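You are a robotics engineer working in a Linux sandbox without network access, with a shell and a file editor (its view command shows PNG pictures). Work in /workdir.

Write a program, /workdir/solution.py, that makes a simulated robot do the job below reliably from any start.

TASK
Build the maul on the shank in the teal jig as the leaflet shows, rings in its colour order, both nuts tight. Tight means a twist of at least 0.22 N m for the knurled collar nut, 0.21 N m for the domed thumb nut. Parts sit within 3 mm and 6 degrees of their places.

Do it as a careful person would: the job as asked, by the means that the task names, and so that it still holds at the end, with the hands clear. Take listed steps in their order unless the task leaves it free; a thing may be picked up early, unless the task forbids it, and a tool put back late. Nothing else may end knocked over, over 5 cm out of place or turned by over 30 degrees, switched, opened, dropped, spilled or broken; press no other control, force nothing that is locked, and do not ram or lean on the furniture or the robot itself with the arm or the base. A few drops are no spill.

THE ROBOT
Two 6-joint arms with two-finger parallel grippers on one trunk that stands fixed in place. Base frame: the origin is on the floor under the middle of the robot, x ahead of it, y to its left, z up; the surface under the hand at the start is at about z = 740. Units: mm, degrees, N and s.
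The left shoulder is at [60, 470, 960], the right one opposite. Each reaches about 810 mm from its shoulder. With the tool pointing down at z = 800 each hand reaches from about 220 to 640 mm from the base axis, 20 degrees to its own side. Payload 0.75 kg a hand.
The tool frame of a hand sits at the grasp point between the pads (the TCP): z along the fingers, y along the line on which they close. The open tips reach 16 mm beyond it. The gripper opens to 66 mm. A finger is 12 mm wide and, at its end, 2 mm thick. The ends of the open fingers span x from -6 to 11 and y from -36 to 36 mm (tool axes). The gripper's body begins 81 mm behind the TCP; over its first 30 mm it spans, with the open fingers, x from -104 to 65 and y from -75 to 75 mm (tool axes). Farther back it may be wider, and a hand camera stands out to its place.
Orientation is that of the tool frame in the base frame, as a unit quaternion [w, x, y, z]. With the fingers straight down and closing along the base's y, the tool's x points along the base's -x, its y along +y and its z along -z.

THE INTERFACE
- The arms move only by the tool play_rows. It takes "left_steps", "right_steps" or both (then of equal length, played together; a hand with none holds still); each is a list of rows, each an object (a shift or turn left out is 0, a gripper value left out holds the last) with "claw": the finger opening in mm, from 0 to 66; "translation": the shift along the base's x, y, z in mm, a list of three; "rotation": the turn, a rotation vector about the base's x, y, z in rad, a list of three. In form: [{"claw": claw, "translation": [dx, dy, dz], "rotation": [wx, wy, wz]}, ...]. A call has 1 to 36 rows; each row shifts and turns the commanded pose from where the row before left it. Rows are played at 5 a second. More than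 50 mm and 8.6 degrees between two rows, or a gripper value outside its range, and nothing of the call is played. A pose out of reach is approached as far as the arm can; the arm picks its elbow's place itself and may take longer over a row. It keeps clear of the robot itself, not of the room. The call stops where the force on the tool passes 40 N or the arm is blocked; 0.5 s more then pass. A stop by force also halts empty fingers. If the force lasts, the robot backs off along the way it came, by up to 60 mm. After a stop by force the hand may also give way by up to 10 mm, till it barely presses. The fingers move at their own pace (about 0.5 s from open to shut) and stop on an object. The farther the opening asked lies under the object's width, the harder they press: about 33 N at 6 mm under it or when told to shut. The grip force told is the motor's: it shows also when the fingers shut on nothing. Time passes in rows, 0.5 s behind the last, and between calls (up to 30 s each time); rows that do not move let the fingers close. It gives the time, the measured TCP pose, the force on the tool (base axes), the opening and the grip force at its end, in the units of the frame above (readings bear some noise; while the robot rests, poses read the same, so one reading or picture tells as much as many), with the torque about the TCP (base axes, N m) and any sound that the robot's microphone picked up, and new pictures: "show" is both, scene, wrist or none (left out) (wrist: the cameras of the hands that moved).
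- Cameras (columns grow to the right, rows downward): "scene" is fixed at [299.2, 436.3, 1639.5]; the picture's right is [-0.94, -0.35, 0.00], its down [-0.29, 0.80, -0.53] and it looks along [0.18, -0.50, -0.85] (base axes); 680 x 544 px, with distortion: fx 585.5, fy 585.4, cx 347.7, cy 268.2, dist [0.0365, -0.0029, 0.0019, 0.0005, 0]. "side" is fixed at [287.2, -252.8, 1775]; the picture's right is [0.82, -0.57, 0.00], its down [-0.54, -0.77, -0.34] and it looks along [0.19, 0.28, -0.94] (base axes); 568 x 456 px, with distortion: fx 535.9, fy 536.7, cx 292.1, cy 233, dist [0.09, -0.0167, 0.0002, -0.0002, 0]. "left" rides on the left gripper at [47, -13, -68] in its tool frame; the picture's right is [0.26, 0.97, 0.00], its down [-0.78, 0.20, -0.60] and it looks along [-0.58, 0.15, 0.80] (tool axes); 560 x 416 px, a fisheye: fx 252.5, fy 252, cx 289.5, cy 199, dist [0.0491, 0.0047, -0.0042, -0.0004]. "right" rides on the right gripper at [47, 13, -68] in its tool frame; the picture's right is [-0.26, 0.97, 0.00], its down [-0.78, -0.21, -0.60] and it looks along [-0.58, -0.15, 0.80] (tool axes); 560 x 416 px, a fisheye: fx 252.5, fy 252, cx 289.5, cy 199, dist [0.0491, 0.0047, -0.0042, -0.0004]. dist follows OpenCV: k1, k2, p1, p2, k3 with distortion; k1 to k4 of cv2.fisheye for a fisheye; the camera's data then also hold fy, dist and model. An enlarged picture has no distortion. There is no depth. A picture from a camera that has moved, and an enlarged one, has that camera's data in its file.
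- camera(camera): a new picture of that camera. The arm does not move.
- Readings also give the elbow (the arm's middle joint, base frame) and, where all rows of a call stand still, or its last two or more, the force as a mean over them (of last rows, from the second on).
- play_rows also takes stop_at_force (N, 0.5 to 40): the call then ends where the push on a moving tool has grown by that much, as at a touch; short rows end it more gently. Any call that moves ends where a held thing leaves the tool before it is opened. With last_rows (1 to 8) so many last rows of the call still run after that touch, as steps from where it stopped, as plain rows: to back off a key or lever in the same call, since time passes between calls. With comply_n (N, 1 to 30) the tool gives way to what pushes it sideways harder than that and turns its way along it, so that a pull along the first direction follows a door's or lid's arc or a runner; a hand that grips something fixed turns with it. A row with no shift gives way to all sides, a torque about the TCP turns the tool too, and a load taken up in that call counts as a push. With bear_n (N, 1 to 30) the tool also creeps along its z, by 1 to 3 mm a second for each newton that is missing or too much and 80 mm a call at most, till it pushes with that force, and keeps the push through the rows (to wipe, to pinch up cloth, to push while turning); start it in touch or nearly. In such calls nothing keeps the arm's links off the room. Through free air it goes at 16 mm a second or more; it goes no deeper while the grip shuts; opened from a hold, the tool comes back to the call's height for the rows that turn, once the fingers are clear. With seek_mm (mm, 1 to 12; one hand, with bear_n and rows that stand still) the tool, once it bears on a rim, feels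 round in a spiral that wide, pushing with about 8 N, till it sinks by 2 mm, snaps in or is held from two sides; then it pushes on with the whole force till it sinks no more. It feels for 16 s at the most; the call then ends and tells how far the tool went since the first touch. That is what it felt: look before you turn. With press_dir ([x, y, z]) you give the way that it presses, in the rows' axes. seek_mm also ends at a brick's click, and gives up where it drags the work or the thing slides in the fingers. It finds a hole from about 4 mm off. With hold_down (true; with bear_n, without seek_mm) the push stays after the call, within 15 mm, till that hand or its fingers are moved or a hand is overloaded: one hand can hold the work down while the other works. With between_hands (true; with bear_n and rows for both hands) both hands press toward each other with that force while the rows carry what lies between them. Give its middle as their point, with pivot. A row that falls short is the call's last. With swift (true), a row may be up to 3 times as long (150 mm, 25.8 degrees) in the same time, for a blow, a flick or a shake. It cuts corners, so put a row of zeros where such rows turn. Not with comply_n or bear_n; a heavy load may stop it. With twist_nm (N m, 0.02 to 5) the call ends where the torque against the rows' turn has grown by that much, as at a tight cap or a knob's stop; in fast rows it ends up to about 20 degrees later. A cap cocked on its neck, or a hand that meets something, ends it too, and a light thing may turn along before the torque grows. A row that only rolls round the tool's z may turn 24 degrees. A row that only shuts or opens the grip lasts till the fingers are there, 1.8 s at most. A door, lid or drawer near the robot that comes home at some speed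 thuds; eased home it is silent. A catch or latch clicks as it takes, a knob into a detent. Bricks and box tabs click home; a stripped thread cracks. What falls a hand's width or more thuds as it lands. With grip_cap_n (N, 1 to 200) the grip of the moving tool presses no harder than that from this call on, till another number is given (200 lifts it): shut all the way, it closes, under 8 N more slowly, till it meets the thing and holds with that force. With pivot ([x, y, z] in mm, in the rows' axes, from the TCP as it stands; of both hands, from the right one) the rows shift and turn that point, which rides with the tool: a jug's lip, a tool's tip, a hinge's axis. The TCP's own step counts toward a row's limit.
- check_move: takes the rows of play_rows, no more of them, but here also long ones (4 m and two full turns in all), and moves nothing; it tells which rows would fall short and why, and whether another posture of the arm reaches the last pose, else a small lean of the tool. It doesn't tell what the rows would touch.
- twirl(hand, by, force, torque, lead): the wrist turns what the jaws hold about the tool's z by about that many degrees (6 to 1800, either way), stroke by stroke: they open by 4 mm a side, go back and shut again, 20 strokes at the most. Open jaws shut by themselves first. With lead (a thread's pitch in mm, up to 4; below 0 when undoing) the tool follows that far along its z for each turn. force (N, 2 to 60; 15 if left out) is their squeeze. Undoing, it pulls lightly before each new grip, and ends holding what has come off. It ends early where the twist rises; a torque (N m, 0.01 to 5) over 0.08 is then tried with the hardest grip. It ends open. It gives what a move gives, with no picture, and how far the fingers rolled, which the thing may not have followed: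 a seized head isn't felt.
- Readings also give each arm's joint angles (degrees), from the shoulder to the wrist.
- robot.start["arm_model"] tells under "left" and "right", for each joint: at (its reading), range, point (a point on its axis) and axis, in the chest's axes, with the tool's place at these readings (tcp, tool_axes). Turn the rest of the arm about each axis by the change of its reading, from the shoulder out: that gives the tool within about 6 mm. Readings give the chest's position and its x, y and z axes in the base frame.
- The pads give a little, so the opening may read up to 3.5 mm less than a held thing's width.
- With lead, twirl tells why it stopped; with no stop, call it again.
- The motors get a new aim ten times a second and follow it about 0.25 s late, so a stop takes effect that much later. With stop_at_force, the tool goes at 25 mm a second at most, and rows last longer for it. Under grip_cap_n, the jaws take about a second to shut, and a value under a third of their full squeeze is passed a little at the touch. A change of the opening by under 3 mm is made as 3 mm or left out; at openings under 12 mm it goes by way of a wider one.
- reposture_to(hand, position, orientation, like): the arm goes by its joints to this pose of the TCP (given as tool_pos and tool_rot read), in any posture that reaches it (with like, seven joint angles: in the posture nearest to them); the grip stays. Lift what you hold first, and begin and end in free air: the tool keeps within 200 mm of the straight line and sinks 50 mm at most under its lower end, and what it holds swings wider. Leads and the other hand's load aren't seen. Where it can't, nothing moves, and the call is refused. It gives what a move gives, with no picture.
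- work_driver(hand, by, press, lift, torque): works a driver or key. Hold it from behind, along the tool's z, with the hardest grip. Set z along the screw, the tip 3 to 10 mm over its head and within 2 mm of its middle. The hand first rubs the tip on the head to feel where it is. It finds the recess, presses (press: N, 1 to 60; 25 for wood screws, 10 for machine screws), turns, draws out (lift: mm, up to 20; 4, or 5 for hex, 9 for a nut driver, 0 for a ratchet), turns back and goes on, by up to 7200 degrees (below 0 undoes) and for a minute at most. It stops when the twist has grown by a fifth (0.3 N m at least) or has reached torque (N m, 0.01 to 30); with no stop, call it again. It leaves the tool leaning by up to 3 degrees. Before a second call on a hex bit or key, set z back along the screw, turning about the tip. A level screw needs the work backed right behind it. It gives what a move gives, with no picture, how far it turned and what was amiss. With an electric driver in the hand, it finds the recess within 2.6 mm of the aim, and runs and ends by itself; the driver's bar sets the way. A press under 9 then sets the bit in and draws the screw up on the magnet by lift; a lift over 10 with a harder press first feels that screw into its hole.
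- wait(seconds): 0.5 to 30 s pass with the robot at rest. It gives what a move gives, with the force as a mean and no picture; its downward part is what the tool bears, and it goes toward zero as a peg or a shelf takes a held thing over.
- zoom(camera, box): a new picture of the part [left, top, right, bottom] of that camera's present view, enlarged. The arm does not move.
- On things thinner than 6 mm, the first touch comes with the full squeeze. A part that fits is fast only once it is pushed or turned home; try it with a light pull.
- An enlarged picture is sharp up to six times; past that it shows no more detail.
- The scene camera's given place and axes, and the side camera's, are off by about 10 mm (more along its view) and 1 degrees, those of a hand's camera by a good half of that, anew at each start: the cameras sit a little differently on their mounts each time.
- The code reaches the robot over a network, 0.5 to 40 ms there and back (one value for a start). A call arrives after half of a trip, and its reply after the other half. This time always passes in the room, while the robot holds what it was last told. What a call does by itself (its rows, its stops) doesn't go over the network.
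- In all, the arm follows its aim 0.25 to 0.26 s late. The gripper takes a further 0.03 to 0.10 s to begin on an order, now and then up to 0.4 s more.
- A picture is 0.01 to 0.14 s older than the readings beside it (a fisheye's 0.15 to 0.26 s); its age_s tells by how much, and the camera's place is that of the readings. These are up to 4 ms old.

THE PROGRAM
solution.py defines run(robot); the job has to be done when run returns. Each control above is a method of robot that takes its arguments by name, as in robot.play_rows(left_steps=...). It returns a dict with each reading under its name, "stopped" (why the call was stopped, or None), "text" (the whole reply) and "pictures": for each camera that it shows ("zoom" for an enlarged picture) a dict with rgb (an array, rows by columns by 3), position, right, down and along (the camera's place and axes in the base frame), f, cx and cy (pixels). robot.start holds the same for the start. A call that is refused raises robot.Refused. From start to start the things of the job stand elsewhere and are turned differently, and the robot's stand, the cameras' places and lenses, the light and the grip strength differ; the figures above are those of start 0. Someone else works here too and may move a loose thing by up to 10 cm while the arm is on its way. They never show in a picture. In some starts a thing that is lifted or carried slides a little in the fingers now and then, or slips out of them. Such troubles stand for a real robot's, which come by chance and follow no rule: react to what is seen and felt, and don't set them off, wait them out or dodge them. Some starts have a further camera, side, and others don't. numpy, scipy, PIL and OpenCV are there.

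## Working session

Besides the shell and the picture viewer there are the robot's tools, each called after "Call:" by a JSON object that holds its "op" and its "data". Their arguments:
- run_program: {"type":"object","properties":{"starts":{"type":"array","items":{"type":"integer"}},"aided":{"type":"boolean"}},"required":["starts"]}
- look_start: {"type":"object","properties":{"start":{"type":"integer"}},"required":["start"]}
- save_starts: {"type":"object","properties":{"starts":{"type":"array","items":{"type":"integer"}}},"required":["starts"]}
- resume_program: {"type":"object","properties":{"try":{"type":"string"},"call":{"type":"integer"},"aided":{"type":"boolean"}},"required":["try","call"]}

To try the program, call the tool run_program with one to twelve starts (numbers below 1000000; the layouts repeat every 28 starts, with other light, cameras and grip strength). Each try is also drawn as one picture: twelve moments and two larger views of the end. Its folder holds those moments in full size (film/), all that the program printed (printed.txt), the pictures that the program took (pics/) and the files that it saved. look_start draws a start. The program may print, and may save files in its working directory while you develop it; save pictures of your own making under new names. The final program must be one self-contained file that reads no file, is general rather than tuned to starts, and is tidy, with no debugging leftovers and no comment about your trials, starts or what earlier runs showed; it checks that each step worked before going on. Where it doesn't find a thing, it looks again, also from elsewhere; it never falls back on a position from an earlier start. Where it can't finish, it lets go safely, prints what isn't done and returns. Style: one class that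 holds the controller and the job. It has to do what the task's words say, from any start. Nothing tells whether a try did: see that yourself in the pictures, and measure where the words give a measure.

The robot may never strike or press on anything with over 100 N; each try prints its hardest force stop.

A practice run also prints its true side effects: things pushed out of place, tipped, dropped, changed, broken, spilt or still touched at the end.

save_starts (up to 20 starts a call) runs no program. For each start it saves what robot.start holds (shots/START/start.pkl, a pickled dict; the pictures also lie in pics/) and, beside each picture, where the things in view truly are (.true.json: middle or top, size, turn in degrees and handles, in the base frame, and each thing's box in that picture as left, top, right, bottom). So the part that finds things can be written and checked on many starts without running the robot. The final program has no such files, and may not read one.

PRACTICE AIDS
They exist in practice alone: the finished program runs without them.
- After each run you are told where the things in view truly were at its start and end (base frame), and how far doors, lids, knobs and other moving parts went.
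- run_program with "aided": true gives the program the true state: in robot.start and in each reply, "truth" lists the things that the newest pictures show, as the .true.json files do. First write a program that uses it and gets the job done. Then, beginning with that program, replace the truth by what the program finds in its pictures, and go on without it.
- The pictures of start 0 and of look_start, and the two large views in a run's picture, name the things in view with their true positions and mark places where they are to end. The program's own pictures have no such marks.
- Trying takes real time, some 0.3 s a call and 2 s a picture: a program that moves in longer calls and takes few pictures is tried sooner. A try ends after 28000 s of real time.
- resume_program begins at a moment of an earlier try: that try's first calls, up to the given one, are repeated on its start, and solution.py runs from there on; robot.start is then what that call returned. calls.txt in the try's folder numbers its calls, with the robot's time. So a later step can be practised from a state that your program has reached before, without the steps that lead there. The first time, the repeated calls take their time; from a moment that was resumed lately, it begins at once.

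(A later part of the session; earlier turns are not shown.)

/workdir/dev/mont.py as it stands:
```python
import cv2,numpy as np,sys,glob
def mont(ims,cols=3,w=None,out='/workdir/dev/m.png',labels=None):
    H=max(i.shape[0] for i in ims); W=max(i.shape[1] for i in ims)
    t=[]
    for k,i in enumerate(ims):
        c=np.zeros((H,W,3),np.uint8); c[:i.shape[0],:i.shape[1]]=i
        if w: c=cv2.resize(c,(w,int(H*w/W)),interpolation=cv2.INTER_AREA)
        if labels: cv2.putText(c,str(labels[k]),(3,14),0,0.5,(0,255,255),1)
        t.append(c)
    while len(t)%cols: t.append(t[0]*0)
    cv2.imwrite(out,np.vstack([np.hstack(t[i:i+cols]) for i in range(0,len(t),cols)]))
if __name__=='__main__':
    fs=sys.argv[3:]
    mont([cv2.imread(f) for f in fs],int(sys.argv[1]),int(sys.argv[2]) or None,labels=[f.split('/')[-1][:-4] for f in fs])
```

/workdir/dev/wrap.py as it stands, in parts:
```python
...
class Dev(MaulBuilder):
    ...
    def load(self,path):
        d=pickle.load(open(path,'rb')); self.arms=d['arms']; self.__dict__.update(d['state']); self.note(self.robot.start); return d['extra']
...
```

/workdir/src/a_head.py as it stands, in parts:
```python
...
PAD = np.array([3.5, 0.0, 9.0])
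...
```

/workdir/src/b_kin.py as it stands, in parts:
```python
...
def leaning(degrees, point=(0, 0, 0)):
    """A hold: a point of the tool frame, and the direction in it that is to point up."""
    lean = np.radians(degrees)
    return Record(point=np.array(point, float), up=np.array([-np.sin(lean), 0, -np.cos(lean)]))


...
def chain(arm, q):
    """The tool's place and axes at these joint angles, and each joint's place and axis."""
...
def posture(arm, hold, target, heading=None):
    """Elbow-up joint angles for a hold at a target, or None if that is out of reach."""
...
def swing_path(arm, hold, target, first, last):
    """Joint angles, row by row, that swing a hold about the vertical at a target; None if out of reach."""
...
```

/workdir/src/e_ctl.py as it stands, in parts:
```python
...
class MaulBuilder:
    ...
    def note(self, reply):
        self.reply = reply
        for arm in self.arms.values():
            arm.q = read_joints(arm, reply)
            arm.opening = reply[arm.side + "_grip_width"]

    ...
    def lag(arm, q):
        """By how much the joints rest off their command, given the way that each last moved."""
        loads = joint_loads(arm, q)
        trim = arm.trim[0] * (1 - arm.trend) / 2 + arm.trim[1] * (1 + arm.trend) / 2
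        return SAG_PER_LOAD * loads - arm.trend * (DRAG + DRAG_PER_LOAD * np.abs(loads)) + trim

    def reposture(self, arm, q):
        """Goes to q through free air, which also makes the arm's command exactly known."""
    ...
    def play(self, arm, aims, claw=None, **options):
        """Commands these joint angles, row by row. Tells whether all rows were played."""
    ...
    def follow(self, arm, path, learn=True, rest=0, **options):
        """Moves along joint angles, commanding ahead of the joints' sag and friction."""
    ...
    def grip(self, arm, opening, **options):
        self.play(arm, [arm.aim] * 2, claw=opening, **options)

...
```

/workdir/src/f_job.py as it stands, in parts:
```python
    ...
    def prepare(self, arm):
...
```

```bash
cd /workdir && cat src/e_ctl.py src/f_job.py dev/wrap.py dev/e6.py dev/mk
```

```text
# ---------------------------------------------------------------- the controller and the job

class MaulBuilder:
    def __init__(self, robot):
        self.robot = robot
        self.arms = {side: make_arm(robot.start, side) for side in ("left", "right")}
        self.note(robot.start)
        self.top = SEAT_Z

    # ------------------------------------------------------------ moving

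    def note(self, reply):
        self.reply = reply
        for arm in self.arms.values():
            arm.q = read_joints(arm, reply)
            arm.opening = reply[arm.side + "_grip_width"]

    @staticmethod
    def lag(arm, q):
        """By how much the joints rest off their command, given the way that each last moved."""
        loads = joint_loads(arm, q)
        trim = arm.trim[0] * (1 - arm.trend) / 2 + arm.trim[1] * (1 + arm.trend) / 2
        return SAG_PER_LOAD * loads - arm.trend * (DRAG + DRAG_PER_LOAD * np.abs(loads)) + trim

    def reposture(self, arm, q):
        """Goes to q through free air, which also makes the arm's command exactly known."""
        arm.trend = np.clip((q - arm.q) / np.radians(0.5), -1, 1)
        arm.trim[:] = 0
        aim = q - self.lag(arm, q)
        tcp, tool = chain(arm, aim)[:2]
        self.note(self.robot.reposture_to(hand=arm.side, position=tcp.tolist(),
                                          orientation=np.roll(Rotation.from_matrix(tool).as_quat(), 1).tolist(),
                                          like=np.insert(np.degrees(aim), 2, 0).tolist()))
        arm.aim, arm.in_step = aim, True

    def play(self, arm, aims, claw=None, **options):
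        """Commands these joint angles, row by row. Tells whether all rows were played."""
        for first in range(0, len(aims), 36):
            chunk, rows = aims[first:first + 36], []
            tcp, tool = chain(arm, arm.aim)[:2]
            for aim in chunk:
                next_tcp, next_tool = chain(arm, aim)[:2]
                rows.append({"translation": (next_tcp - tcp).tolist(),
                             "rotation": Rotation.from_matrix(next_tool @ tool.T).as_rotvec().tolist()})
                tcp, tool = next_tcp, next_tool
            if claw is not None and not first:
                rows[0]["claw"] = float(claw)
            self.note(self.robot.play_rows(**{arm.side + "_steps": rows}, **options))
            arm.aim = chunk[-1]
            if self.reply["stopped"] or "out of reach" in self.reply["text"]:
                arm.trend, arm.in_step = np.zeros(6), False
                arm.aim = arm.q - self.lag(arm, arm.q)
                return False
        return True

    def follow(self, arm, path, learn=True, rest=0, **options):
        """Moves along joint angles, commanding ahead of the joints' sag and friction."""
        aims, last = [], arm.q
        for q in path:
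            arm.trend = np.clip(arm.trend + np.clip((q - last) / np.radians(0.08), -1.2, 1.2), -1, 1)
            aims.append(q - self.lag(arm, q))
            last = q
        played = self.play(arm, aims + aims[-1:] * rest, **options)
        if played and learn:
            miss = np.clip(arm.q - last, -0.015, 0.015) * [1, 1, 1, 0, 1, 0]
            arm.trim = 0.9 * arm.trim + 0.5 * miss * np.array([1 - arm.trend, 1 + arm.trend]) / 2
        return played

    def move(self, arm, q, point=np.zeros(3), speed=140, **options):
        return self.follow(arm, straight_path(arm, arm.q, q, point, speed), **options)

    def grip(self, arm, opening, **options):
        self.play(arm, [arm.aim] * 2, claw=opening, **options)

    # ------------------------------------------------------------ looking

    def hand_view(self, arm, picture):
        view = make_view(picture)
        view.arm, view.q = arm, arm.q
        place_view(view)
        for hand in self.arms.values():
            tcp, tool = true_chain(hand, hand.q)[:2]
            finger = FINGER_HULL + [0, hand.opening / 2, 0]
            view.blocks += [block(view, tcp + finger * [1, side, 1] @ tool.T) for side in (-1, 1)]
        return view

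    def look(self, arm):
        view = self.hand_view(arm, self.robot.camera(camera=arm.side)["pictures"][arm.side])
        arm.table = view.table
        return view

    def look_closely(self, arm, base, sort, below=0):
        """An enlarged view of a hand's camera on a part, and on so many mm below it."""
        point, radius = base + (sort.height - below) / 2 * UP, np.hypot(sort.radius, (sort.height + below) / 2) + 10
        wide = self.hand_view(arm, arm.picture)
        half = np.clip(radius * scale_at(wide, point), 45, 200)
        centre = np.clip(project(wide, point), half, np.array(wide.rgb.shape[1::-1]) - half)
        box = [int(v) for v in np.r_[centre - half, centre + half]]
        view = self.hand_view(arm, self.robot.zoom(camera=arm.side, box=box)["pictures"]["zoom"])
        view.table = arm.table
        return view

    def look_at(self, arm, point, distance, lean, swing=0):
        """Views a point past the fingertips, with the hand leaning and swung by so many degrees; None if out of reach."""
        hold = leaning(lean, arm.eye + distance * np.array([-0.2, 0.0, 0.98]))
        q = posture(arm, hold, point, heading_of(point - arm.shoulder) + np.radians(swing) if swing else None)
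        if q is None:
            return None
        self.move(arm, q, speed=200, rest=1)
        return self.look(arm)

    # ------------------------------------------------------------ surveying

    def prepare(self, arm):
        view = make_view(arm.picture)
        view.eye, view.axes = arm.eye, arm.eye_axes
        fit_mount(view, arm.opening)
        arm.eye, arm.eye_axes = arm.mount = view.eye, view.axes
        arm.inward = -np.sign(arm.shoulder[1])
        arm.home = posture(arm, leaning(10), at_height(arm.shoulder + 360 * level(0.5 * arm.inward), 1020))
        self.reposture(arm, arm.home)

    def take_stock(self, view, centre, reach):
        """Adds the parts in a view to its arm's things and sightings."""
        arm = view.arm
        parts = detect(view, centre, reach)
        for part in parts:
            known = [t for t in arm.things if t.name == part.name and np.linalg.norm((t.base - part.base)[:2]) < 45]
            if not known:
                known = [Record(name=part.name, base=at_height(part.base, BOARD_Z + KINDS[part.name].rest))]
                arm.things += known
            arm.sightings.append(sighting(view, part, known[0]))
            if part is max(parts, key=lambda p: p.merit + p.share + (unit(p.base - view.eye) @ view.axes)[2]):
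                close = self.look_closely(arm, part.base, KINDS[part.name])
                sharp = fit_part([close], KINDS[part.name].profile, part.base, 10, 0.06)
                arm.sightings += [sighting(close, sharp, known[0])] if sharp.score > 0.5 else []
        if arm.sightings:
            calibrate(arm)

    def survey(self, arm):
        """Finds the parts and the shank on an arm's side, and calibrates the arm on them."""
        for radius, bearing in SCAN:
            spot = at_height(arm.shoulder + radius * level(np.radians(bearing) * arm.inward), BOARD_Z)
            self.take_stock(self.look_at(arm, spot, 370, 8), spot, 180)
            if len(arm.things) >= 3:
                break
        for distance, lean, swing in ((250, 5, 0), (220, 25, 35), (220, 25, -35), (230, 25, 0), (210, 42, 0)):
            centre = np.median([thing.base for thing in arm.things], axis=0)
            view = self.look_at(arm, centre, distance, lean, swing)
            if view:
                self.take_stock(view, centre, 140)
        self.move(arm, arm.home, speed=200)
        for radius, bearing in SCAN[1:]:
            spot = at_height(arm.shoulder + radius * level(np.radians(bearing) * arm.inward), BOARD_Z)
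            jig, share = teal_spot(self.look_at(arm, spot, 400, 18))
            if share > 0.25:
                break
        view = self.look_at(arm, at_height(jig, 800), 300, 25)
        arm.shank = Record(base=best_place([view], SHANK, at_height(teal_spot(view)[0], SEAT_Z), (24, 24, 0)))
        for height, distance, lean, swing in ((850, 200, 35, 0), (890, 170, 30, 45), (890, 170, 30, -45), (900, 160, 45, 0)):
            view = self.look_at(arm, at_height(arm.shank.base, height), distance, lean, swing)
            if view:
                shank = fit_part([view], SHANK, best_place([view], SHANK, arm.shank.base, (8, 8, 0)), np.array([10, 10, 3]), 0.03)
                if shank.score > 0.25:
                    arm.sightings.append(sighting(view, shank, arm.shank))
                    calibrate(arm)
        self.move(arm, arm.home, speed=200)

    def join_surveys(self):
        """Corrects the arms' waists so that both see the shank in one place, and pools what they found."""
        arms = list(self.arms.values())
        for _ in range(3):
            sweeps = [np.cross(arm.axes[0], arm.shank.base - arm.points[0])[:2] for arm in arms]
            angles = np.linalg.solve(np.column_stack([sweeps[0], -sweeps[1]]), (arms[1].shank.base - arms[0].shank.base)[:2])
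            for arm, angle in zip(arms, angles):
                arm.offset[0] += angle
                for thing in arm.things + [arm.shank]:
                    thing.base = arm.points[0] + turn(angle * arm.axes[0]) @ (thing.base - arm.points[0])
        self.shank = arms[0].shank.base
        self.things = [thing for arm in arms for thing in arm.things if sum(s.thing is thing for s in arm.sightings) > 1]
        for arm in arms:
            arm.outward = level(heading_of(self.shank - arm.shoulder))
            beyond = at_height(self.shank + 6 * arm.outward, TIP_Z + 30)
            arm.lean = next(lean for lean in range(35, 60) if posture(arm, leaning(lean, PAD), beyond) is not None)
            arm.post = posture(arm, leaning(45, PAD), beyond - 186 * arm.outward)

    # ------------------------------------------------------------ fetching and threading

    def bring(self, arm, hold, target, **options):
        """Takes a hold upright along a straight line to a target."""
        return self.move(arm, posture(arm, hold, target), hold.point, **options)

    def pick(self, arm, thing):
        sort = KINDS[thing.name]
        hold = leaning(arm.lean, PAD)
        hold.point -= max(sort.grip, PAD_OVER_TIP + 1 - sort.rest) * hold.up
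        opening = min(66, 2 * sort.radius + 16)
        self.bring(arm, hold, thing.base + 40 * UP, claw=opening, speed=200, rest=1)
        view = self.look(arm)
        base = best_place([view], sort.profile, thing.base, (12, 12, 0))
        views = [view, self.look_closely(arm, base, sort)]
        part = fit_part(views, sort.profile, base, np.array([10, 10, 2]), 0.005)
        self.trace("pick", views, sort.profile, part, off=part.base - thing.base, colour=colour_miss(view, sort, part.base))
        self.bring(arm, hold, part.base + 10 * UP, speed=60)
        self.bring(arm, hold, part.base, speed=20)
        for _ in range(2):
            miss = part.base - self.held_at(arm, hold)
            self.trace("down", miss=miss)
            if miss[2] > -1.2 and np.linalg.norm(miss) < 2.5:
                break
            self.bring(arm, hold, part.base, speed=20)
        self.grip(arm, 0, grip_cap_n=200)
        self.trace("grip", width=arm.opening, miss=part.base - self.held_at(arm, hold))
        self.bring(arm, hold, part.base + 35 * UP, speed=60)
        return hold

    @staticmethod
    def held_at(arm, hold):
        tcp, tool = true_chain(arm, arm.q)[:2]
        return tcp + tool @ hold.point

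    def bare_shank(self):
        """The profile of the shank above the parts that are on it."""
        foot = self.top + 4 - SEAT_Z
        return np.vstack([(np.interp(foot, SHANK[:, 1], SHANK[:, 0]), foot), SHANK[SHANK[:, 1] > foot]])

    def gap_seen_by(self, hand, base, sort):
        """The held part near base and the shank's tip as one hand's camera sees them; None if it doesn't."""
        view = self.look_closely(hand, base, sort, below=40)
        rough = best_place([view], sort.profile, base, (6, 6, 6), step=1.5)
        part = fit_part([view], sort.profile, rough, 2, 0.04, expected=base)
        self.trace("held", [view], sort.profile, part, off=part.base - base)
        view.blocks.append(block(view, outline(sort.profile + [1, 0], part.base - UP, part.axis, view.eye)[0]))
        rough = best_place([view], self.bare_shank(), self.shank, (5, 5, 4))
        shank = fit_part([view], self.bare_shank(), rough, 2, 0.008, expected=self.shank)
        part.tip = shank.base + (TIP_Z - SEAT_Z) * shank.axis
        self.trace("shank", [view], self.bare_shank(), shank, off=part.tip - at_height(self.shank, TIP_Z))
        part.ray = unit(part.tip - view.eye)
        return part

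    def measure(self, arm, hold, sort):
        """How the part sits in the hand, and where the hand has to take it to meet the shank's tip."""
        own = self.gap_seen_by(arm, self.held_at(arm, hold), sort)
        other = self.gap_seen_by(self.other(arm), own.base, sort)
        sideways = [unit(np.cross(UP, seen.ray)) for seen in (own, other)]
        tip = other.tip + own.base - other.base
        tip = np.linalg.solve(sideways + [UP], [sideways[0] @ own.tip, sideways[1] @ tip, (tip[2] + TIP_Z) / 2])
        self.trace("tip", off=tip - at_height(self.shank, TIP_Z))
        tcp, tool = true_chain(arm, arm.q)[:2]
        return Record(point=(own.base - tcp) @ tool, up=own.axis @ tool), tip

    def other(self, arm):
        return next(hand for hand in self.arms.values() if hand is not arm)

    def thread(self, arm, hold, sort, seat):
        self.bring(arm, hold, at_height(self.shank - 80 * arm.outward, TIP_Z + 16), speed=200)
        self.bring(arm, hold, at_height(self.shank, TIP_Z + 14), speed=100, rest=1)
        hold, tip = self.measure(arm, hold, sort)
        for height in (8, 5, 4, 3):
            self.bring(arm, hold, tip + height * UP, speed=20)
            miss = tip + height * UP - self.held_at(arm, hold)
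            self.trace("over", miss=miss)
            if height < 6 and np.linalg.norm(miss[:2]) < 0.7:
                break
        depth = 0
        while depth < TIP_Z - seat:
            depth = min(depth + (12 if depth < 20 else 30), TIP_Z - seat)
            self.bring(arm, hold, tip - depth * UP, speed=20 if depth < 20 else 50, learn=False)
            miss = tip - depth * UP - self.held_at(arm, hold)
            self.trace("in", depth=depth, miss=miss, force=self.reply[arm.side + "_contact_force"])
            if miss[2] < -9:
                raise RuntimeError("blocked")
        return hold, tip - depth * UP

    def let_go(self, arm, hold, sort):
        self.grip(arm, min(66, 2 * sort.radius + 16))
        self.bring(arm, hold, self.held_at(arm, hold) - 50 * arm.outward + 15 * UP, speed=80, rest=1)
        seat = at_height(self.shank, self.top)
        view = self.look_closely(arm, seat, sort)
        part = fit_part([view], sort.profile, best_place([view], sort.profile, seat, (3, 3, 15)), np.array([1, 1, 5]), 0.02)
        self.trace("seat", [view], sort.profile, part, off=part.base - seat)

    # ------------------------------------------------------------ screwing

    def screw(self, arm, hold, centre, sort, strokes, pitch):
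        self.move(self.other(arm), self.other(arm).home, speed=200)
        swing = next(s for s in (60, 50, 40, 30) if swing_path(arm, hold, centre + 10 * UP, s, -s))
        self.follow(arm, swing_path(arm, hold, centre, 0, -swing), learn=False)
        hold = leaning(arm.lean, PAD)
        hold.point -= (sort.grip + 1) * hold.up
        centre = centre + 3 * UP
        for stroke in range(strokes):
            self.trace("stroke", n=stroke, swing=swing, miss=centre - self.held_at(arm, hold), **self.nut_state(arm))
            self.grip(arm, 2 * sort.radius + 12)
            self.follow(arm, swing_path(arm, hold, centre, -swing, swing), learn=False)
            if stroke % 4 == 0:
                view = self.look_closely(arm, centre, sort)
                nut = fit_part([view], sort.profile, best_place([view], sort.profile, centre, (5, 5, 8)), 3, 0.03)
                self.trace("nut", [view], sort.profile, nut, off=nut.base - centre, z=nut.base[2])
                centre[2] = nut.base[2]
            self.grip(arm, 0, grip_cap_n=20)
            centre[2] = max(centre[2] - pitch * swing / 180, self.top)
            self.follow(arm, swing_path(arm, hold, centre, swing, -swing), learn=False)
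        self.grip(arm, 2 * sort.radius + 12)
        self.follow(arm, swing_path(arm, hold, centre, -swing, 0), learn=False)
        return hold

    def trace(self, *args, **values):
        pass


# ================= development harness =================
import pickle, time, copy, traceback, os
np.set_printoptions(precision=2, suppress=True, linewidth=200)
def _fmt(v):
    if isinstance(v,(float,np.floating)): return f'{v:.2f}'
    if isinstance(v,(list,tuple,np.ndarray)):
        try: return '['+' '.join(f'{x:.2f}' for x in np.ravel(v))+']'
        except Exception: pass
    return str(v)
class Dev(MaulBuilder):
    count=0
    def trace(self,tag,views=None,profile=None,part=None,**values):
        line=f"{self.reply['time']:.0f} {tag} "+' '.join(f'{k}={_fmt(v)}' for k,v in values.items())
        if part is not None: line+=f' score={part.score:.2f} share={part.share:.2f} tilt={_fmt(np.degrees(part.axis[:2]))}'
        for v in views or []:
            im=np.ascontiguousarray(v.rgb[...,::-1])
            if part is not None:
                for u in project(v,seen_outline(v,profile,part.base,part.axis)[0]): cv2.circle(im,tuple(int(x) for x in u*16),12,(255,0,255),-1,cv2.LINE_AA,4)
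            cv2.imwrite(f't{self.count:03}_{tag}.jpg',im[::-1,::-1]); line+=f' #{self.count}'; self.count+=1
        with open('trace.txt','a') as f: f.write(line+'\n')
    def nut_state(self,a):
        r=self.reply; t=[t['centre']+[t['yaw']] for t in r.get('truth',[]) if 'nut' in t['name'] and t['centre'][2]>self.top]
        return dict(w=a.opening,ff=r[a.side+'_finger_force'],F=r[a.side+'_contact_force'],T=r[a.side+'_torque'],lagq=np.degrees(a.q-a.aim)[3:],truth=t)
    def note(self,reply):
        MaulBuilder.note(self,reply)
        odd=[l for l in reply.get('text','').split('\n') if not l.startswith(('time','left_','right_','chest','left joints','right joints'))]
        if (odd or reply.get('stopped')) and reply['time']>0: self.trace('ODD',text=' | '.join(odd)[:400])
    def save(self,name,**extra):
        arms=copy.copy(self.arms)
        for k,a in arms.items():
            arms[k]=a=copy.copy(a); a.sightings=[]
        st={k:v for k,v in self.__dict__.items() if k not in('robot','reply','arms')}
        pickle.dump(dict(arms=arms,state=st,extra=extra),open(name+'.pkl','wb')); self.trace('saved '+name,time=self.reply['time'])
    def load(self,path):
        d=pickle.load(open(path,'rb')); self.arms=d['arms']; self.__dict__.update(d['state']); self.note(self.robot.start); return d['extra']
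def resumed(robot,path):
    b=Dev.__new__(Dev); b.robot=robot; return b,b.load(path)
def run(robot):
    b=Dev(robot)
    for a in b.arms.values(): b.prepare(a)
    for a in b.arms.values():
        b.survey(a); b.trace('survey',errors=np.degrees(a.errors*ERROR_SPREAD),shank=a.shank.base,things=' '.join(t.name[:3] for t in a.things),res=np.percentile(calibrate(a),[50,90,100]))
    b.join_surveys(); b.trace('joined',shank=b.shank,things=' '.join(t.name[:3]+_fmt(t.base[:2]) for t in b.things))
    for i,name in enumerate(LEAFLET):
        b.save(f's{i}')
        thing=[t for t in b.things if t.name==name][0]; b.things=[t for t in b.things if t is not thing]
        arm=min(b.arms.values(),key=lambda a:np.linalg.norm(a.shoulder-thing.base))
        for a in b.arms.values():
            if np.abs(a.q-a.post).max()>0.05: b.move(a,a.post,speed=200)
        sort=KINDS[name]; b.trace('== '+name)
        hold=b.pick(arm,thing)
        hold,centre=b.thread(arm,hold,sort,b.top+{'collar nut':10,'thumb nut':6,'washer':5}.get(name,2))
        if 'nut' in name: hold=b.screw(arm,hold,centre,sort,*((21,2) if 'col' in name else (28,1.5)))
        b.let_go(arm,hold,sort); b.top+=sort.height
        b.move(arm,arm.post,speed=200)
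#!/bin/bash
cd /workdir; cat src/[a-y]_*.py dev/wrap.py dev/$1.py > solution.py; python3 -c "import solution"; date
```

```bash
cd /workdir && cat dev/e7.py dev/lib.py; ls runs; ls runs/015_start5 | head -30; head -50 runs/015_start5/calls.txt | cut -c1-250
```

```text
def arc(arm,hold,target,first,last,drop=0.0,step=7.5):
    o=heading_of(target-arm.shoulder); q=arm.q; path=[]
    for s in ease(int(np.ceil(abs(last-first)/step))+3):
        q=solve(arm,q,hold,target-s*drop*UP,o+np.radians(first+s*(last-first))); path.append(q)
    return path
def run(robot):
    b,x=resumed(robot,'/workdir/runs/012_start3/nut.pkl'); hold,foot=x['hold'],x['foot']
    a=b.arms['right']; L=b.arms['left']
    for h in (a,L): h.picture=robot.camera(camera=h.side)['pictures'][h.side]
    def say(tag):
        t=[t for t in b.reply.get('truth',[]) if 'collar' in t['name']]
        b.trace(tag,at=b.held_at(a,hold)-at_height(foot,0),aimz=(lambda c:(c[0]+c[1]@hold.point)[2])(true_chain(a,a.aim)),head=np.degrees(heading_of(chain(a,a.q)[1][:,1])-heading_of(chain(a,a.aim)[1][:,1])),w=a.opening,ff=b.reply['right_finger_force'],F=b.reply['right_contact_force'],T=b.reply['right_torque'],truth=[t[0]['centre']+[t[0]['yaw'],t[0]['tilt']]] if t else None,stop=b.reply['stopped'],snd=b.reply.get('sound'))
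    b.look(L); say('start')
    for z in (844,841,838,836):
        b.bring(a,hold,at_height(foot,z),speed=15,learn=False,rest=1); say(f'z{z}')
    b.trace('obs',[b.look_closely(L,at_height(L.shank.base,845),40)])
    b.move(L,L.home)
    z=836
    b.follow(a,arc(a,hold,at_height(foot,z),0,45),learn=False,rest=1); say('back')
    for i in range(8):
        b.follow(a,arc(a,hold,at_height(foot,z),45,-45,0.5),learn=False,rest=1); say('turn')
        z-=0.5
        b.grip(a,46); say('open')
        if i==0: z=839
        b.follow(a,arc(a,hold,at_height(foot,z),-45,45),learn=False,rest=1)
        b.trace('obs',[b.look_closely(a,at_height(foot,845),40)])
        b.grip(a,0,grip_cap_n=12); say('shut')
    b.save('nut',hold=hold,foot=foot,z=z)
    print(b.reply['text'])
import pickle,sys,time,glob,json
src=''.join(open(f).read() for f in sorted(glob.glob('/workdir/src/[a-z]_*.py')))
open('/tmp/all.py','w').write(src)
exec(compile(src,'/tmp/all.py','exec'))
sys.path.insert(0,'/workdir/dev')
from mont import mont
np.set_printoptions(precision=2, suppress=True, linewidth=200)
def draw(view,items,k=1,flip=True):
    im=cv2.resize(view.rgb[...,::-1],None,fx=k,fy=k,interpolation=cv2.INTER_CUBIC)
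    for it in items:
        prof,base,axis=it[:3]
        p=seen_outline(view,prof,base,axis)[0]
        for u in project(view,p): cv2.circle(im,tuple(int(x) for x in ((u+0.5)*k-0.5)*16),16,it[3] if len(it)>3 else (255,0,255),-1,cv2.LINE_AA,4)
    return np.ascontiguousarray(im[::-1,::-1]) if flip else im
def name_of(n):
    for k in ('washer','head','collar nut','pommel','thumb nut','leather ring'):
        if k in n: return n.replace(' leather','') if 'leather' in k else k
def builder(start):
    b=MaulBuilder(Record(start=start))
    for a in b.arms.values():
        v=make_view(start['pictures'][a.side]); v.eye,v.axes=a.eye,a.eye_axes
        fit_mount(v,a.opening); a.eye,a.eye_axes=a.mount=v.eye,v.axes
    return b
003_start0
004_start0
005_start0
005_start1
006_start2
007_start2
008_start2
009_start2
010_start3
010_start4
010_start5
010_start6
011_start5
011_start6
012_start3
012_start6
013_start3
014_start3
015_start3
015_start4
015_start5
015_start6
calls.txt
film
film.png
pics
printed.txt
s0.pkl
s1.pkl
s10.pkl
s11.pkl
s12.pkl
s2.pkl
s3.pkl
s4.pkl
s5.pkl
s6.pkl
s7.pkl
s8.pkl
s9.pkl
solution.py
t000_pick.jpg
t001_pick.jpg
t002_held.jpg
t003_shank.jpg
t004_held.jpg
t005_shank.jpg
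t006_seat.jpg
t007_pick.jpg
t008_pick.jpg
t009_held.jpg
t010_shank.jpg
1 2.5 s reposture_to
2 4.1 s reposture_to
3 6.4 s play_rows
4 6.5 s camera
5 10.6 s zoom
6 13.2 s play_rows
7 13.2 s camera
8 15.9 s zoom
9 20.0 s play_rows
10 20.0 s camera
11 22.6 s zoom
12 28.2 s play_rows
13 28.2 s camera
14 30.7 s zoom
15 34.6 s play_rows
16 34.6 s camera
17 37.2 s zoom
18 40.6 s play_rows
19 40.6 s camera
20 43.8 s zoom
21 48.5 s play_rows
22 51.0 s play_rows
23 51.0 s camera
24 53.4 s play_rows
25 53.5 s camera
26 55.7 s play_rows
27 55.7 s camera
28 58.8 s play_rows
29 58.8 s camera
30 63.1 s play_rows
31 66.8 s play_rows
32 66.8 s camera
33 70.3 s zoom
34 72.8 s play_rows
35 72.8 s camera
36 75.3 s zoom
37 78.8 s play_rows
38 78.9 s camera
39 81.5 s zoom
40 87.4 s play_rows
41 87.5 s camera
42 89.8 s zoom
43 93.8 s play_rows
44 93.8 s camera
45 96.3 s zoom
46 99.6 s play_rows
47 99.6 s camera
48 102.0 s zoom
49 106.3 s play_rows
50 108.7 s play_rows
```

View /workdir/start0/pics/000_scene.png

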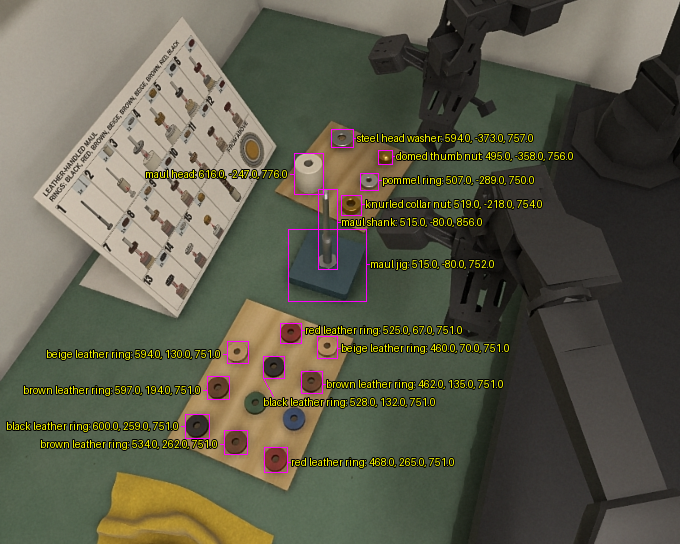

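```bash
cd /workdir && ls shots/0 shots/0/pics; python3 - <<'E'
import json
d=json.load(open('/workdir/shots/0/pics/000_scene.true.json'))
print(type(d)); 
for t in (d if isinstance(d,list) else d['things']): print(t)
E
cat dev/mont.py
```

```text
shots/0:
pics
start.pkl

shots/0/pics:
000_left.json
000_left.png
000_left.true.json
000_right.json
000_right.png
000_right.true.json
000_scene.json
000_scene.png
000_scene.true.json
000_side.json
000_side.png
000_side.true.json
<class 'dict'>
{'name': 'maul head', 'centre': [616.0, -247.0, 776.0], 'size': [52.0, 52.0, 60.0], 'yaw': 80.0, 'tilt': 0, 'foot_top_z': [746.0, 806.0], 'box': [294, 153, 323, 194]}
{'name': 'steel head washer', 'centre': [594.0, -373.0, 757.0], 'size': [46.0, 46.0, 6.0], 'yaw': 80.0, 'tilt': 0, 'foot_top_z': [754.0, 760.0], 'box': [331, 129, 353, 147]}
{'name': 'black leather ring', 'centre': [528.0, 132.0, 751.0], 'size': [34.0, 34.0, 10.0], 'yaw': 88.0, 'tilt': 0, 'foot_top_z': [746.0, 756.0], 'box': [263, 356, 284, 378]}
{'name': 'red leather ring', 'centre': [468.0, 265.0, 751.0], 'size': [34.0, 34.0, 10.0], 'yaw': 88.0, 'tilt': 0, 'foot_top_z': [746.0, 756.0], 'box': [264, 447, 287, 472]}
{'name': 'brown leather ring', 'centre': [597.0, 194.0, 751.0], 'size': [34.0, 34.0, 10.0], 'yaw': 88.0, 'tilt': 0, 'foot_top_z': [746.0, 756.0], 'box': [207, 376, 229, 399]}
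{'name': 'beige leather ring', 'centre': [460.0, 70.0, 751.0], 'size': [34.0, 34.0, 10.0], 'yaw': 88.0, 'tilt': 0, 'foot_top_z': [746.0, 756.0], 'box': [317, 336, 337, 358]}
{'name': 'brown leather ring', 'centre': [534.0, 262.0, 751.0], 'size': [34.0, 34.0, 10.0], 'yaw': 88.0, 'tilt': 0, 'foot_top_z': [746.0, 756.0], 'box': [224, 430, 247, 454]}
{'name': 'beige leather ring', 'centre': [594.0, 130.0, 751.0], 'size': [34.0, 34.0, 10.0], 'yaw': 88.0, 'tilt': 0, 'foot_top_z': [746.0, 756.0], 'box': [227, 341, 248, 363]}
{'name': 'brown leather ring', 'centre': [462.0, 135.0, 751.0], 'size': [34.0, 34.0, 10.0], 'yaw': 88.0, 'tilt': 0, 'foot_top_z': [746.0, 756.0], 'box': [301, 371, 322, 393]}
{'name': 'red leather ring', 'centre': [525.0, 67.0, 751.0], 'size': [34.0, 34.0, 10.0], 'yaw': 88.0, 'tilt': 0, 'foot_top_z': [746.0, 756.0], 'box': [280, 323, 301, 343]}
{'name': 'black leather ring', 'centre': [600.0, 259.0, 751.0], 'size': [34.0, 34.0, 10.0], 'yaw': 88.0, 'tilt': 0, 'foot_top_z': [746.0, 756.0], 'box': [185, 414, 209, 438]}
{'name': 'pommel ring', 'centre': [507.0, -289.0, 750.0], 'size': [36.0, 36.0, 9.0], 'yaw': 80.0, 'tilt': 0, 'foot_top_z': [746.0, 755.0], 'box': [360, 173, 378, 190]}
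{'name': 'knurled collar nut', 'centre': [519.0, -218.0, 754.0], 'size': [36.0, 36.0, 16.0], 'yaw': 80.0, 'tilt': 0, 'foot_top_z': [746.0, 762.0], 'box': [341, 195, 361, 215]}
{'name': 'domed thumb nut', 'centre': [495.0, -358.0, 756.0], 'size': [28.0, 28.0, 20.0], 'yaw': 80.0, 'tilt': 0, 'foot_top_z': [746.0, 766.0], 'box': [378, 150, 392, 164]}
{'name': 'maul shank', 'centre': [515.0, -80.0, 856.0], 'size': [32.0, 37.0, 205.0], 'yaw': -90.0, 'tilt': 0, 'foot_top_z': [753.0, 958.0], 'box': [318, 189, 337, 269]}
{'name': 'maul jig', 'centre': [515.0, -80.0, 752.0], 'size': [110.0, 110.0, 24.0], 'yaw': -90.0, 'tilt': 0, 'foot_top_z': [740.0, 764.0], 'box': [288, 229, 366, 301]}
import cv2,numpy as np,sys,glob
def mont(ims,cols=3,w=None,out='/workdir/dev/m.png',labels=None):
    H=max(i.shape[0] for i in ims); W=max(i.shape[1] for i in ims)
    t=[]
    for k,i in enumerate(ims):
        c=np.zeros((H,W,3),np.uint8); c[:i.shape[0],:i.shape[1]]=i
        if w: c=cv2.resize(c,(w,int(H*w/W)),interpolation=cv2.INTER_AREA)
        if labels: cv2.putText(c,str(labels[k]),(3,14),0,0.5,(0,255,255),1)
        t.append(c)
    while len(t)%cols: t.append(t[0]*0)
    cv2.imwrite(out,np.vstack([np.hstack(t[i:i+cols]) for i in range(0,len(t),cols)]))
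if __name__=='__main__':
    fs=sys.argv[3:]
    mont([cv2.imread(f) for f in fs],int(sys.argv[1]),int(sys.argv[2]) or None,labels=[f.split('/')[-1][:-4] for f in fs])
```

```bash
cd /workdir && grep -n -E "stroke|ODD|nut" runs/015_start5/trace.txt | cut -c1-260 | head -50
```

```text
47:215 == collar nut 
66:251 stroke n=0 swing=60 miss=[-0.86 -1.01 1.06] w=34.80 ff=33.10 F=[-8.00 -8.90 2.70] T=[-0.04 0.04 0.13] lagq=[0.14 -0.25 -1.12] truth=[516.00 -80.00 851.00 33.00]
67:257 nut off=[0.36 0.89 -0.23] z=844.42 score=0.60 share=1.00 tilt=[0.02 -0.12] #20
68:264 stroke n=1 swing=60 miss=[-0.19 -1.57 -1.65] w=35.20 ff=19.40 F=[-6.50 -8.00 1.10] T=[0.14 0.05 0.10] lagq=[0.04 -0.09 -0.51] truth=[515.00 -80.00 850.00 -87.00]
69:276 stroke n=2 swing=60 miss=[0.47 -1.75 -1.27] w=34.80 ff=19.30 F=[-6.30 -8.00 0.60] T=[0.21 -0.13 0.14] lagq=[0.38 0.39 -0.66] truth=[515.00 -80.00 849.00 151.00]
70:288 stroke n=3 swing=60 miss=[0.42 -1.87 -1.54] w=34.80 ff=19.00 F=[-6.50 -7.80 -0.10] T=[0.20 -0.17 0.19] lagq=[0.17 0.24 -0.53] truth=[515.00 -80.00 849.00 29.00]
71:300 stroke n=4 swing=60 miss=[-0.44 -1.82 -1.66] w=34.60 ff=19.90 F=[-6.10 -7.70 0.80] T=[0.17 -0.09 0.19] lagq=[0.36 0.31 -0.80] truth=[515.00 -80.00 848.00 -93.00]
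72:306 nut off=[0.21 0.61 -0.67] z=841.09 score=0.59 share=1.00 tilt=[0.04 -0.05] #21
73:313 stroke n=5 swing=60 miss=[-0.04 -1.39 -2.24] w=34.40 ff=20.50 F=[-6.60 -8.70 1.90] T=[0.07 0.01 0.15] lagq=[0.15 -0.24 -0.80] truth=[515.00 -80.00 847.00 147.00]
74:325 stroke n=6 swing=60 miss=[0.25 -1.51 -1.92] w=34.40 ff=19.60 F=[-6.30 -8.20 1.00] T=[0.12 0.11 0.11] lagq=[0.12 -0.17 -0.65] truth=[515.00 -80.00 847.00 27.00]
75:338 stroke n=7 swing=60 miss=[-0.07 -1.40 -1.97] w=34.40 ff=19.70 F=[-8.00 -9.00 1.20] T=[-0.04 -0.05 0.16] lagq=[0.49 0.16 -1.31] truth=[516.00 -80.00 846.00 -93.00]
76:350 stroke n=8 swing=60 miss=[-0.48 -1.88 -2.16] w=34.40 ff=19.60 F=[-7.30 -7.20 1.90] T=[0.03 -0.04 0.14] lagq=[0.32 0.29 -1.16] truth=[515.00 -80.00 845.00 147.00]
77:357 nut off=[0.28 0.92 0.56] z=838.98 score=0.59 share=1.00 tilt=[-0.10 -0.13] #22
78:363 stroke n=9 swing=60 miss=[-0.30 -1.58 -2.38] w=34.40 ff=19.70 F=[-8.40 -9.30 1.10] T=[0.15 0.05 0.15] lagq=[0.48 0.34 -1.17] truth=[515.00 -80.00 845.00 26.00]
79:376 stroke n=10 swing=60 miss=[-0.39 -1.58 -2.60] w=34.40 ff=20.00 F=[-8.40 -9.30 1.50] T=[0.00 -0.04 0.16] lagq=[0.53 0.45 -1.36] truth=[515.00 -80.00 844.00 -94.00]
80:388 stroke n=11 swing=60 miss=[-0.47 -1.30 -3.32] w=34.40 ff=19.60 F=[-7.60 -9.30 2.00] T=[0.04 -0.04 0.17] lagq=[0.38 0.01 -1.16] truth=[515.00 -80.00 843.00 146.00]
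81:401 stroke n=12 swing=60 miss=[-0.84 -1.28 -3.02] w=34.40 ff=20.00 F=[-7.40 -9.60 0.20] T=[0.03 -0.05 0.14] lagq=[0.37 0.67 -1.49] truth=[516.00 -80.00 843.00 26.00]
82:408 nut off=[0.37 0.54 -0.47] z=835.85 score=0.60 share=1.00 tilt=[-0.00 -0.09] #23
83:414 stroke n=13 swing=60 miss=[-1.64 -0.71 -4.56] w=34.40 ff=20.40 F=[-6.90 -8.70 2.30] T=[0.01 -0.09 0.12] lagq=[0.26 0.37 -1.45] truth=[516.00 -80.00 842.00 -94.00]
84:426 stroke n=14 swing=60 miss=[-1.19 -1.73 -4.86] w=34.40 ff=19.80 F=[-8.30 -9.20 2.70] T=[-0.06 0.05 0.16] lagq=[0.42 0.57 -1.60] truth=[516.00 -80.00 841.00 147.00]
85:439 stroke n=15 swing=60 miss=[-0.70 -1.33 -4.83] w=34.40 ff=20.20 F=[-5.90 -8.20 1.60] T=[0.00 -0.05 0.14] lagq=[0.49 0.25 -1.26] truth=[515.00 -80.00 841.00 26.00]
86:452 stroke n=16 swing=60 miss=[-2.00 -1.05 -5.47] w=34.40 ff=19.60 F=[-5.90 -9.60 2.00] T=[0.11 -0.16 0.16] lagq=[0.72 0.64 -1.62] truth=[515.00 -80.00 840.00 -94.00]
87:458 nut off=[0.29 0.75 0.42] z=833.60 score=0.59 share=1.00 tilt=[-0.11 -0.10] #24
88:464 stroke n=17 swing=60 miss=[-1.64 -0.96 -5.03] w=34.40 ff=19.50 F=[-6.30 -7.90 1.40] T=[-0.01 -0.01 0.10] lagq=[0.36 -0.08 -1.41] truth=[515.00 -80.00 839.00 146.00]
89:477 ODD text=stopped in row 19 (right hand): the held thing left the tool; the commanded pose is now the measured one
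90:477 stroke n=18 swing=60 miss=[-8.59 1.61 -12.66] w=7.40 ff=18.00 F=[-0.20 -1.40 -1.30] T=[0.13 -0.02 0.07] lagq=[0.00 0.20 0.00] truth=[514.00 -80.00 839.00 89.00]
91:489 stroke n=19 swing=60 miss=[-0.51 -1.20 1.13] w=34.40 ff=18.30 F=[-3.70 -5.90 0.20] T=[0.23 -0.17 0.27] lagq=[0.07 -0.14 -0.85] truth=[515.00 -80.00 839.00 86.00]
92:502 stroke n=20 swing=60 miss=[3.17 -2.70 1.51] w=34.40 ff=16.70 F=[-9.00 -9.40 1.00] T=[0.17 -0.07 0.29] lagq=[0.21 -0.26 -0.88] truth=[515.00 -80.00 839.00 86.00]
93:508 nut off=[0.46 0.54 1.58] z=832.58 score=0.57 share=1.00 tilt=[-0.05 -0.11] #25
```

```bash
cd /workdir && cat > dev/e8.py <<'E'
def run(robot):
    b=Dev(robot)
    for a in b.arms.values(): b.prepare(a)
    a=b.arms['right']
    hold=leaning(35,PAD); c=np.array([480,-200,900.])
    q0=posture(a,hold,c)
    def raw(rows,**k):
        b.note(robot.play_rows(right_steps=rows,**k))
    def probe(tag):
        raw([{'translation':[-10,10,10],'rotation':[0.05,0.05,0.05]}]*2+[{}]+[{'translation':[10,-10,-10],'rotation':[-0.05,-0.05,-0.05]}]*2+[{}]*2)
        p,R=chain(a,a.q)[:2]; p0,R0=chain(a,q0)[:2]
        print(tag,p-p0,np.degrees(Rotation.from_matrix(R@R0.T).as_rotvec()))
    def reset():
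        b.reposture(a,q0+0.05); b.reposture(a,q0)
    reset(); probe('base'); probe('base')
    for _ in range(4): raw([{'translation':[0.04,0,0],'rotation':[0,0,0.0004]}]*36)
    probe('A 5.76mm 3.3deg'); reset()
    raw([{'translation':[0.4,0,0],'rotation':[0,0,0.004]}]*36)
    probe('B 14.4mm 8.25deg'); reset()
    for _ in range(20): raw([{'translation':[0.34,0,0],'rotation':[0,0,0.0024]}])
    probe('C 6.8mm 2.75deg'); reset()
    b.follow(a,swing_path(a,hold,c,0,-60),learn=False)
    for i in range(8):
        b.follow(a,swing_path(a,hold,c,-60,60),learn=False)
        b.follow(a,swing_path(a,hold,c,60,-60),learn=False)
    b.follow(a,swing_path(a,hold,c,-60,0),learn=False)
    a.trend=-np.ones(6); b.play(a,[q0-b.lag(a,q0)])
    probe('swings'); reset()
    for i in range(8):
        b.grip(a,40); b.grip(a,0,grip_cap_n=20)
    probe('grips')
    print(b.reply['text'])
    r=robot.check_move(right_steps=[{'translation':[900,0,0]}]); print(r['text'])
E
dev/mk e8
python3 - <<'E'
import cv2,numpy as np,sys
sys.path.insert(0,'/workdir/dev')
from mont import mont
ims=[]
for s in range(28):
    im=cv2.imread(f'/workdir/shots/{s}/pics/000_scene.png')
    ims.append(im)
mont(ims,7,280,labels=list(range(28)))
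E
```

```text
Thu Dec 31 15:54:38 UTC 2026
```

Call:
{"op": "run_program", "data": {"starts": [3]}}

```text
start 3: the program ran to its end; ended at 177 s after 80 calls; force stops 0; side effects: none; picture: runs/016_start3/film.png
truly, at the start (base frame, mm): maul head middle [594.0, -329.0, 776.0], turned 70.0 degrees; steel head washer middle [551.0, -449.0, 757.0], turned 70.0 degrees; black leather ring middle [517.0, 133.0, 751.0], turned 90.0 degrees; red leather ring middle [452.0, 263.0, 751.0], turned 90.0 degrees; brown leather ring middle [584.0, 197.0, 751.0], turned 90.0 degrees; beige leather ring middle [451.0, 68.0, 751.0], turned 90.0 degrees; brown leather ring middle [518.0, 263.0, 751.0], turned 90.0 degrees; beige leather ring middle [583.0, 132.0, 751.0], turned 90.0 degrees; brown leather ring middle [451.0, 133.0, 751.0], turned 90.0 degrees; red leather ring middle [517.0, 68.0, 751.0], turned 90.0 degrees; black leather ring middle [584.0, 262.0, 751.0], turned 90.0 degrees; pommel ring middle [479.0, -352.0, 750.0], turned 70.0 degrees; knurled collar nut middle [503.0, -284.0, 754.0], turned 70.0 degrees; domed thumb nut middle [456.0, -418.0, 756.0], turned 70.0 degrees; maul shank middle [515.0, -80.0, 856.0], turned -90.0 degrees; blue leather ring middle [452.0, 198.0, 751.0], turned 90.0 degrees
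truly, at the end (base frame, mm): maul head middle [594.0, -329.0, 776.0], turned 70.0 degrees; steel head washer middle [551.0, -449.0, 757.0], turned 70.0 degrees; black leather ring middle [517.0, 133.0, 751.0], turned 90.0 degrees; red leather ring middle [452.0, 263.0, 751.0], turned 90.0 degrees; brown leather ring middle [584.0, 197.0, 751.0], turned 90.0 degrees; beige leather ring middle [451.0, 68.0, 751.0], turned 90.0 degrees; brown leather ring middle [518.0, 263.0, 751.0], turned 90.0 degrees; beige leather ring middle [583.0, 132.0, 751.0], turned 90.0 degrees; brown leather ring middle [451.0, 133.0, 751.0], turned 90.0 degrees; red leather ring middle [517.0, 68.0, 751.0], turned 90.0 degrees; black leather ring middle [584.0, 262.0, 751.0], turned 90.0 degrees; pommel ring middle [479.0, -352.0, 750.0], turned 70.0 degrees; knurled collar nut middle [503.0, -284.0, 754.0], turned 70.0 degrees; domed thumb nut middle [456.0, -418.0, 756.0], turned 70.0 degrees; maul shank middle [515.0, -80.0, 856.0], turned -90.0 degrees; maul jig middle [515.0, -80.0, 752.0], turned -90.0 degrees
base [ 5.79  0.73 16.59] [ 1.19 -1.85  0.15]
base [ 6.05  1.47 16.77] [ 1.06 -1.69 -0.06]
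A 5.76mm 3.3deg [ 6.07  1.17 16.92] [ 1.12 -2.    3.  ]
B 14.4mm 8.25deg [17.92  1.59 14.51] [ 1.29 -1.44  8.27]
C 6.8mm 2.75deg [12.02  3.21 16.56] [ 1.12 -2.04  2.85]
swings [ 6.7   2.4  16.87] [ 0.89 -1.95  0.03]
grips [ 5.27  1.83 16.73] [ 1.18 -1.77 -0.1 ]
time: 176.5
left_tool_pos: [374.6, 298.8, 1020.9]
left_tool_rot: [0.086, 0.247, 0.965, -0.022]
left_contact_force: [-0.2, -1.1, 0.3]
left_mean force: [-0.16, -0.23, 0.2]
left_torque: [-0.03, -0.01, 0.03]
left_grip_width: 66.1
left_finger_force: 0.1
left_joint angles: [28.5, -6.3, 0.0, 105.3, 0.1, 70.8, -0.3]
left_elbow: [83.1, 456.8, 1265.1]
right_tool_pos: [483.4, -199.3, 926.2]
right_tool_rot: [0.305, -0.266, 0.91, 0.089]
right_contact_force: [0.8, -1.1, 2.0]
right_mean force: [0.99, 0.03, 2.48]
right_torque: [-0.06, 0.13, -0.06]
right_grip_width: 0.0
right_finger_force: 17.5
right_joint angles: [32.6, 12.8, 0.0, 108.1, 0.2, 22.0, -0.3]
right_elbow: [165.0, -402.9, 1239.2]
right joints allow a turn about the tool's z of: [170.0, -170.0]
chest position: [0.0, -0.2, 960.1]
chest axes: [[1.0, 0.0, 0.0], [0.0, 1.0, 0.0], [0.0, 0.0, 1.0]]
right hand would fall short: row 1 (row 1: the arm is stretched; short by 666.0 mm and 0.0 degrees; no clear posture reaches the last pose from here)
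```

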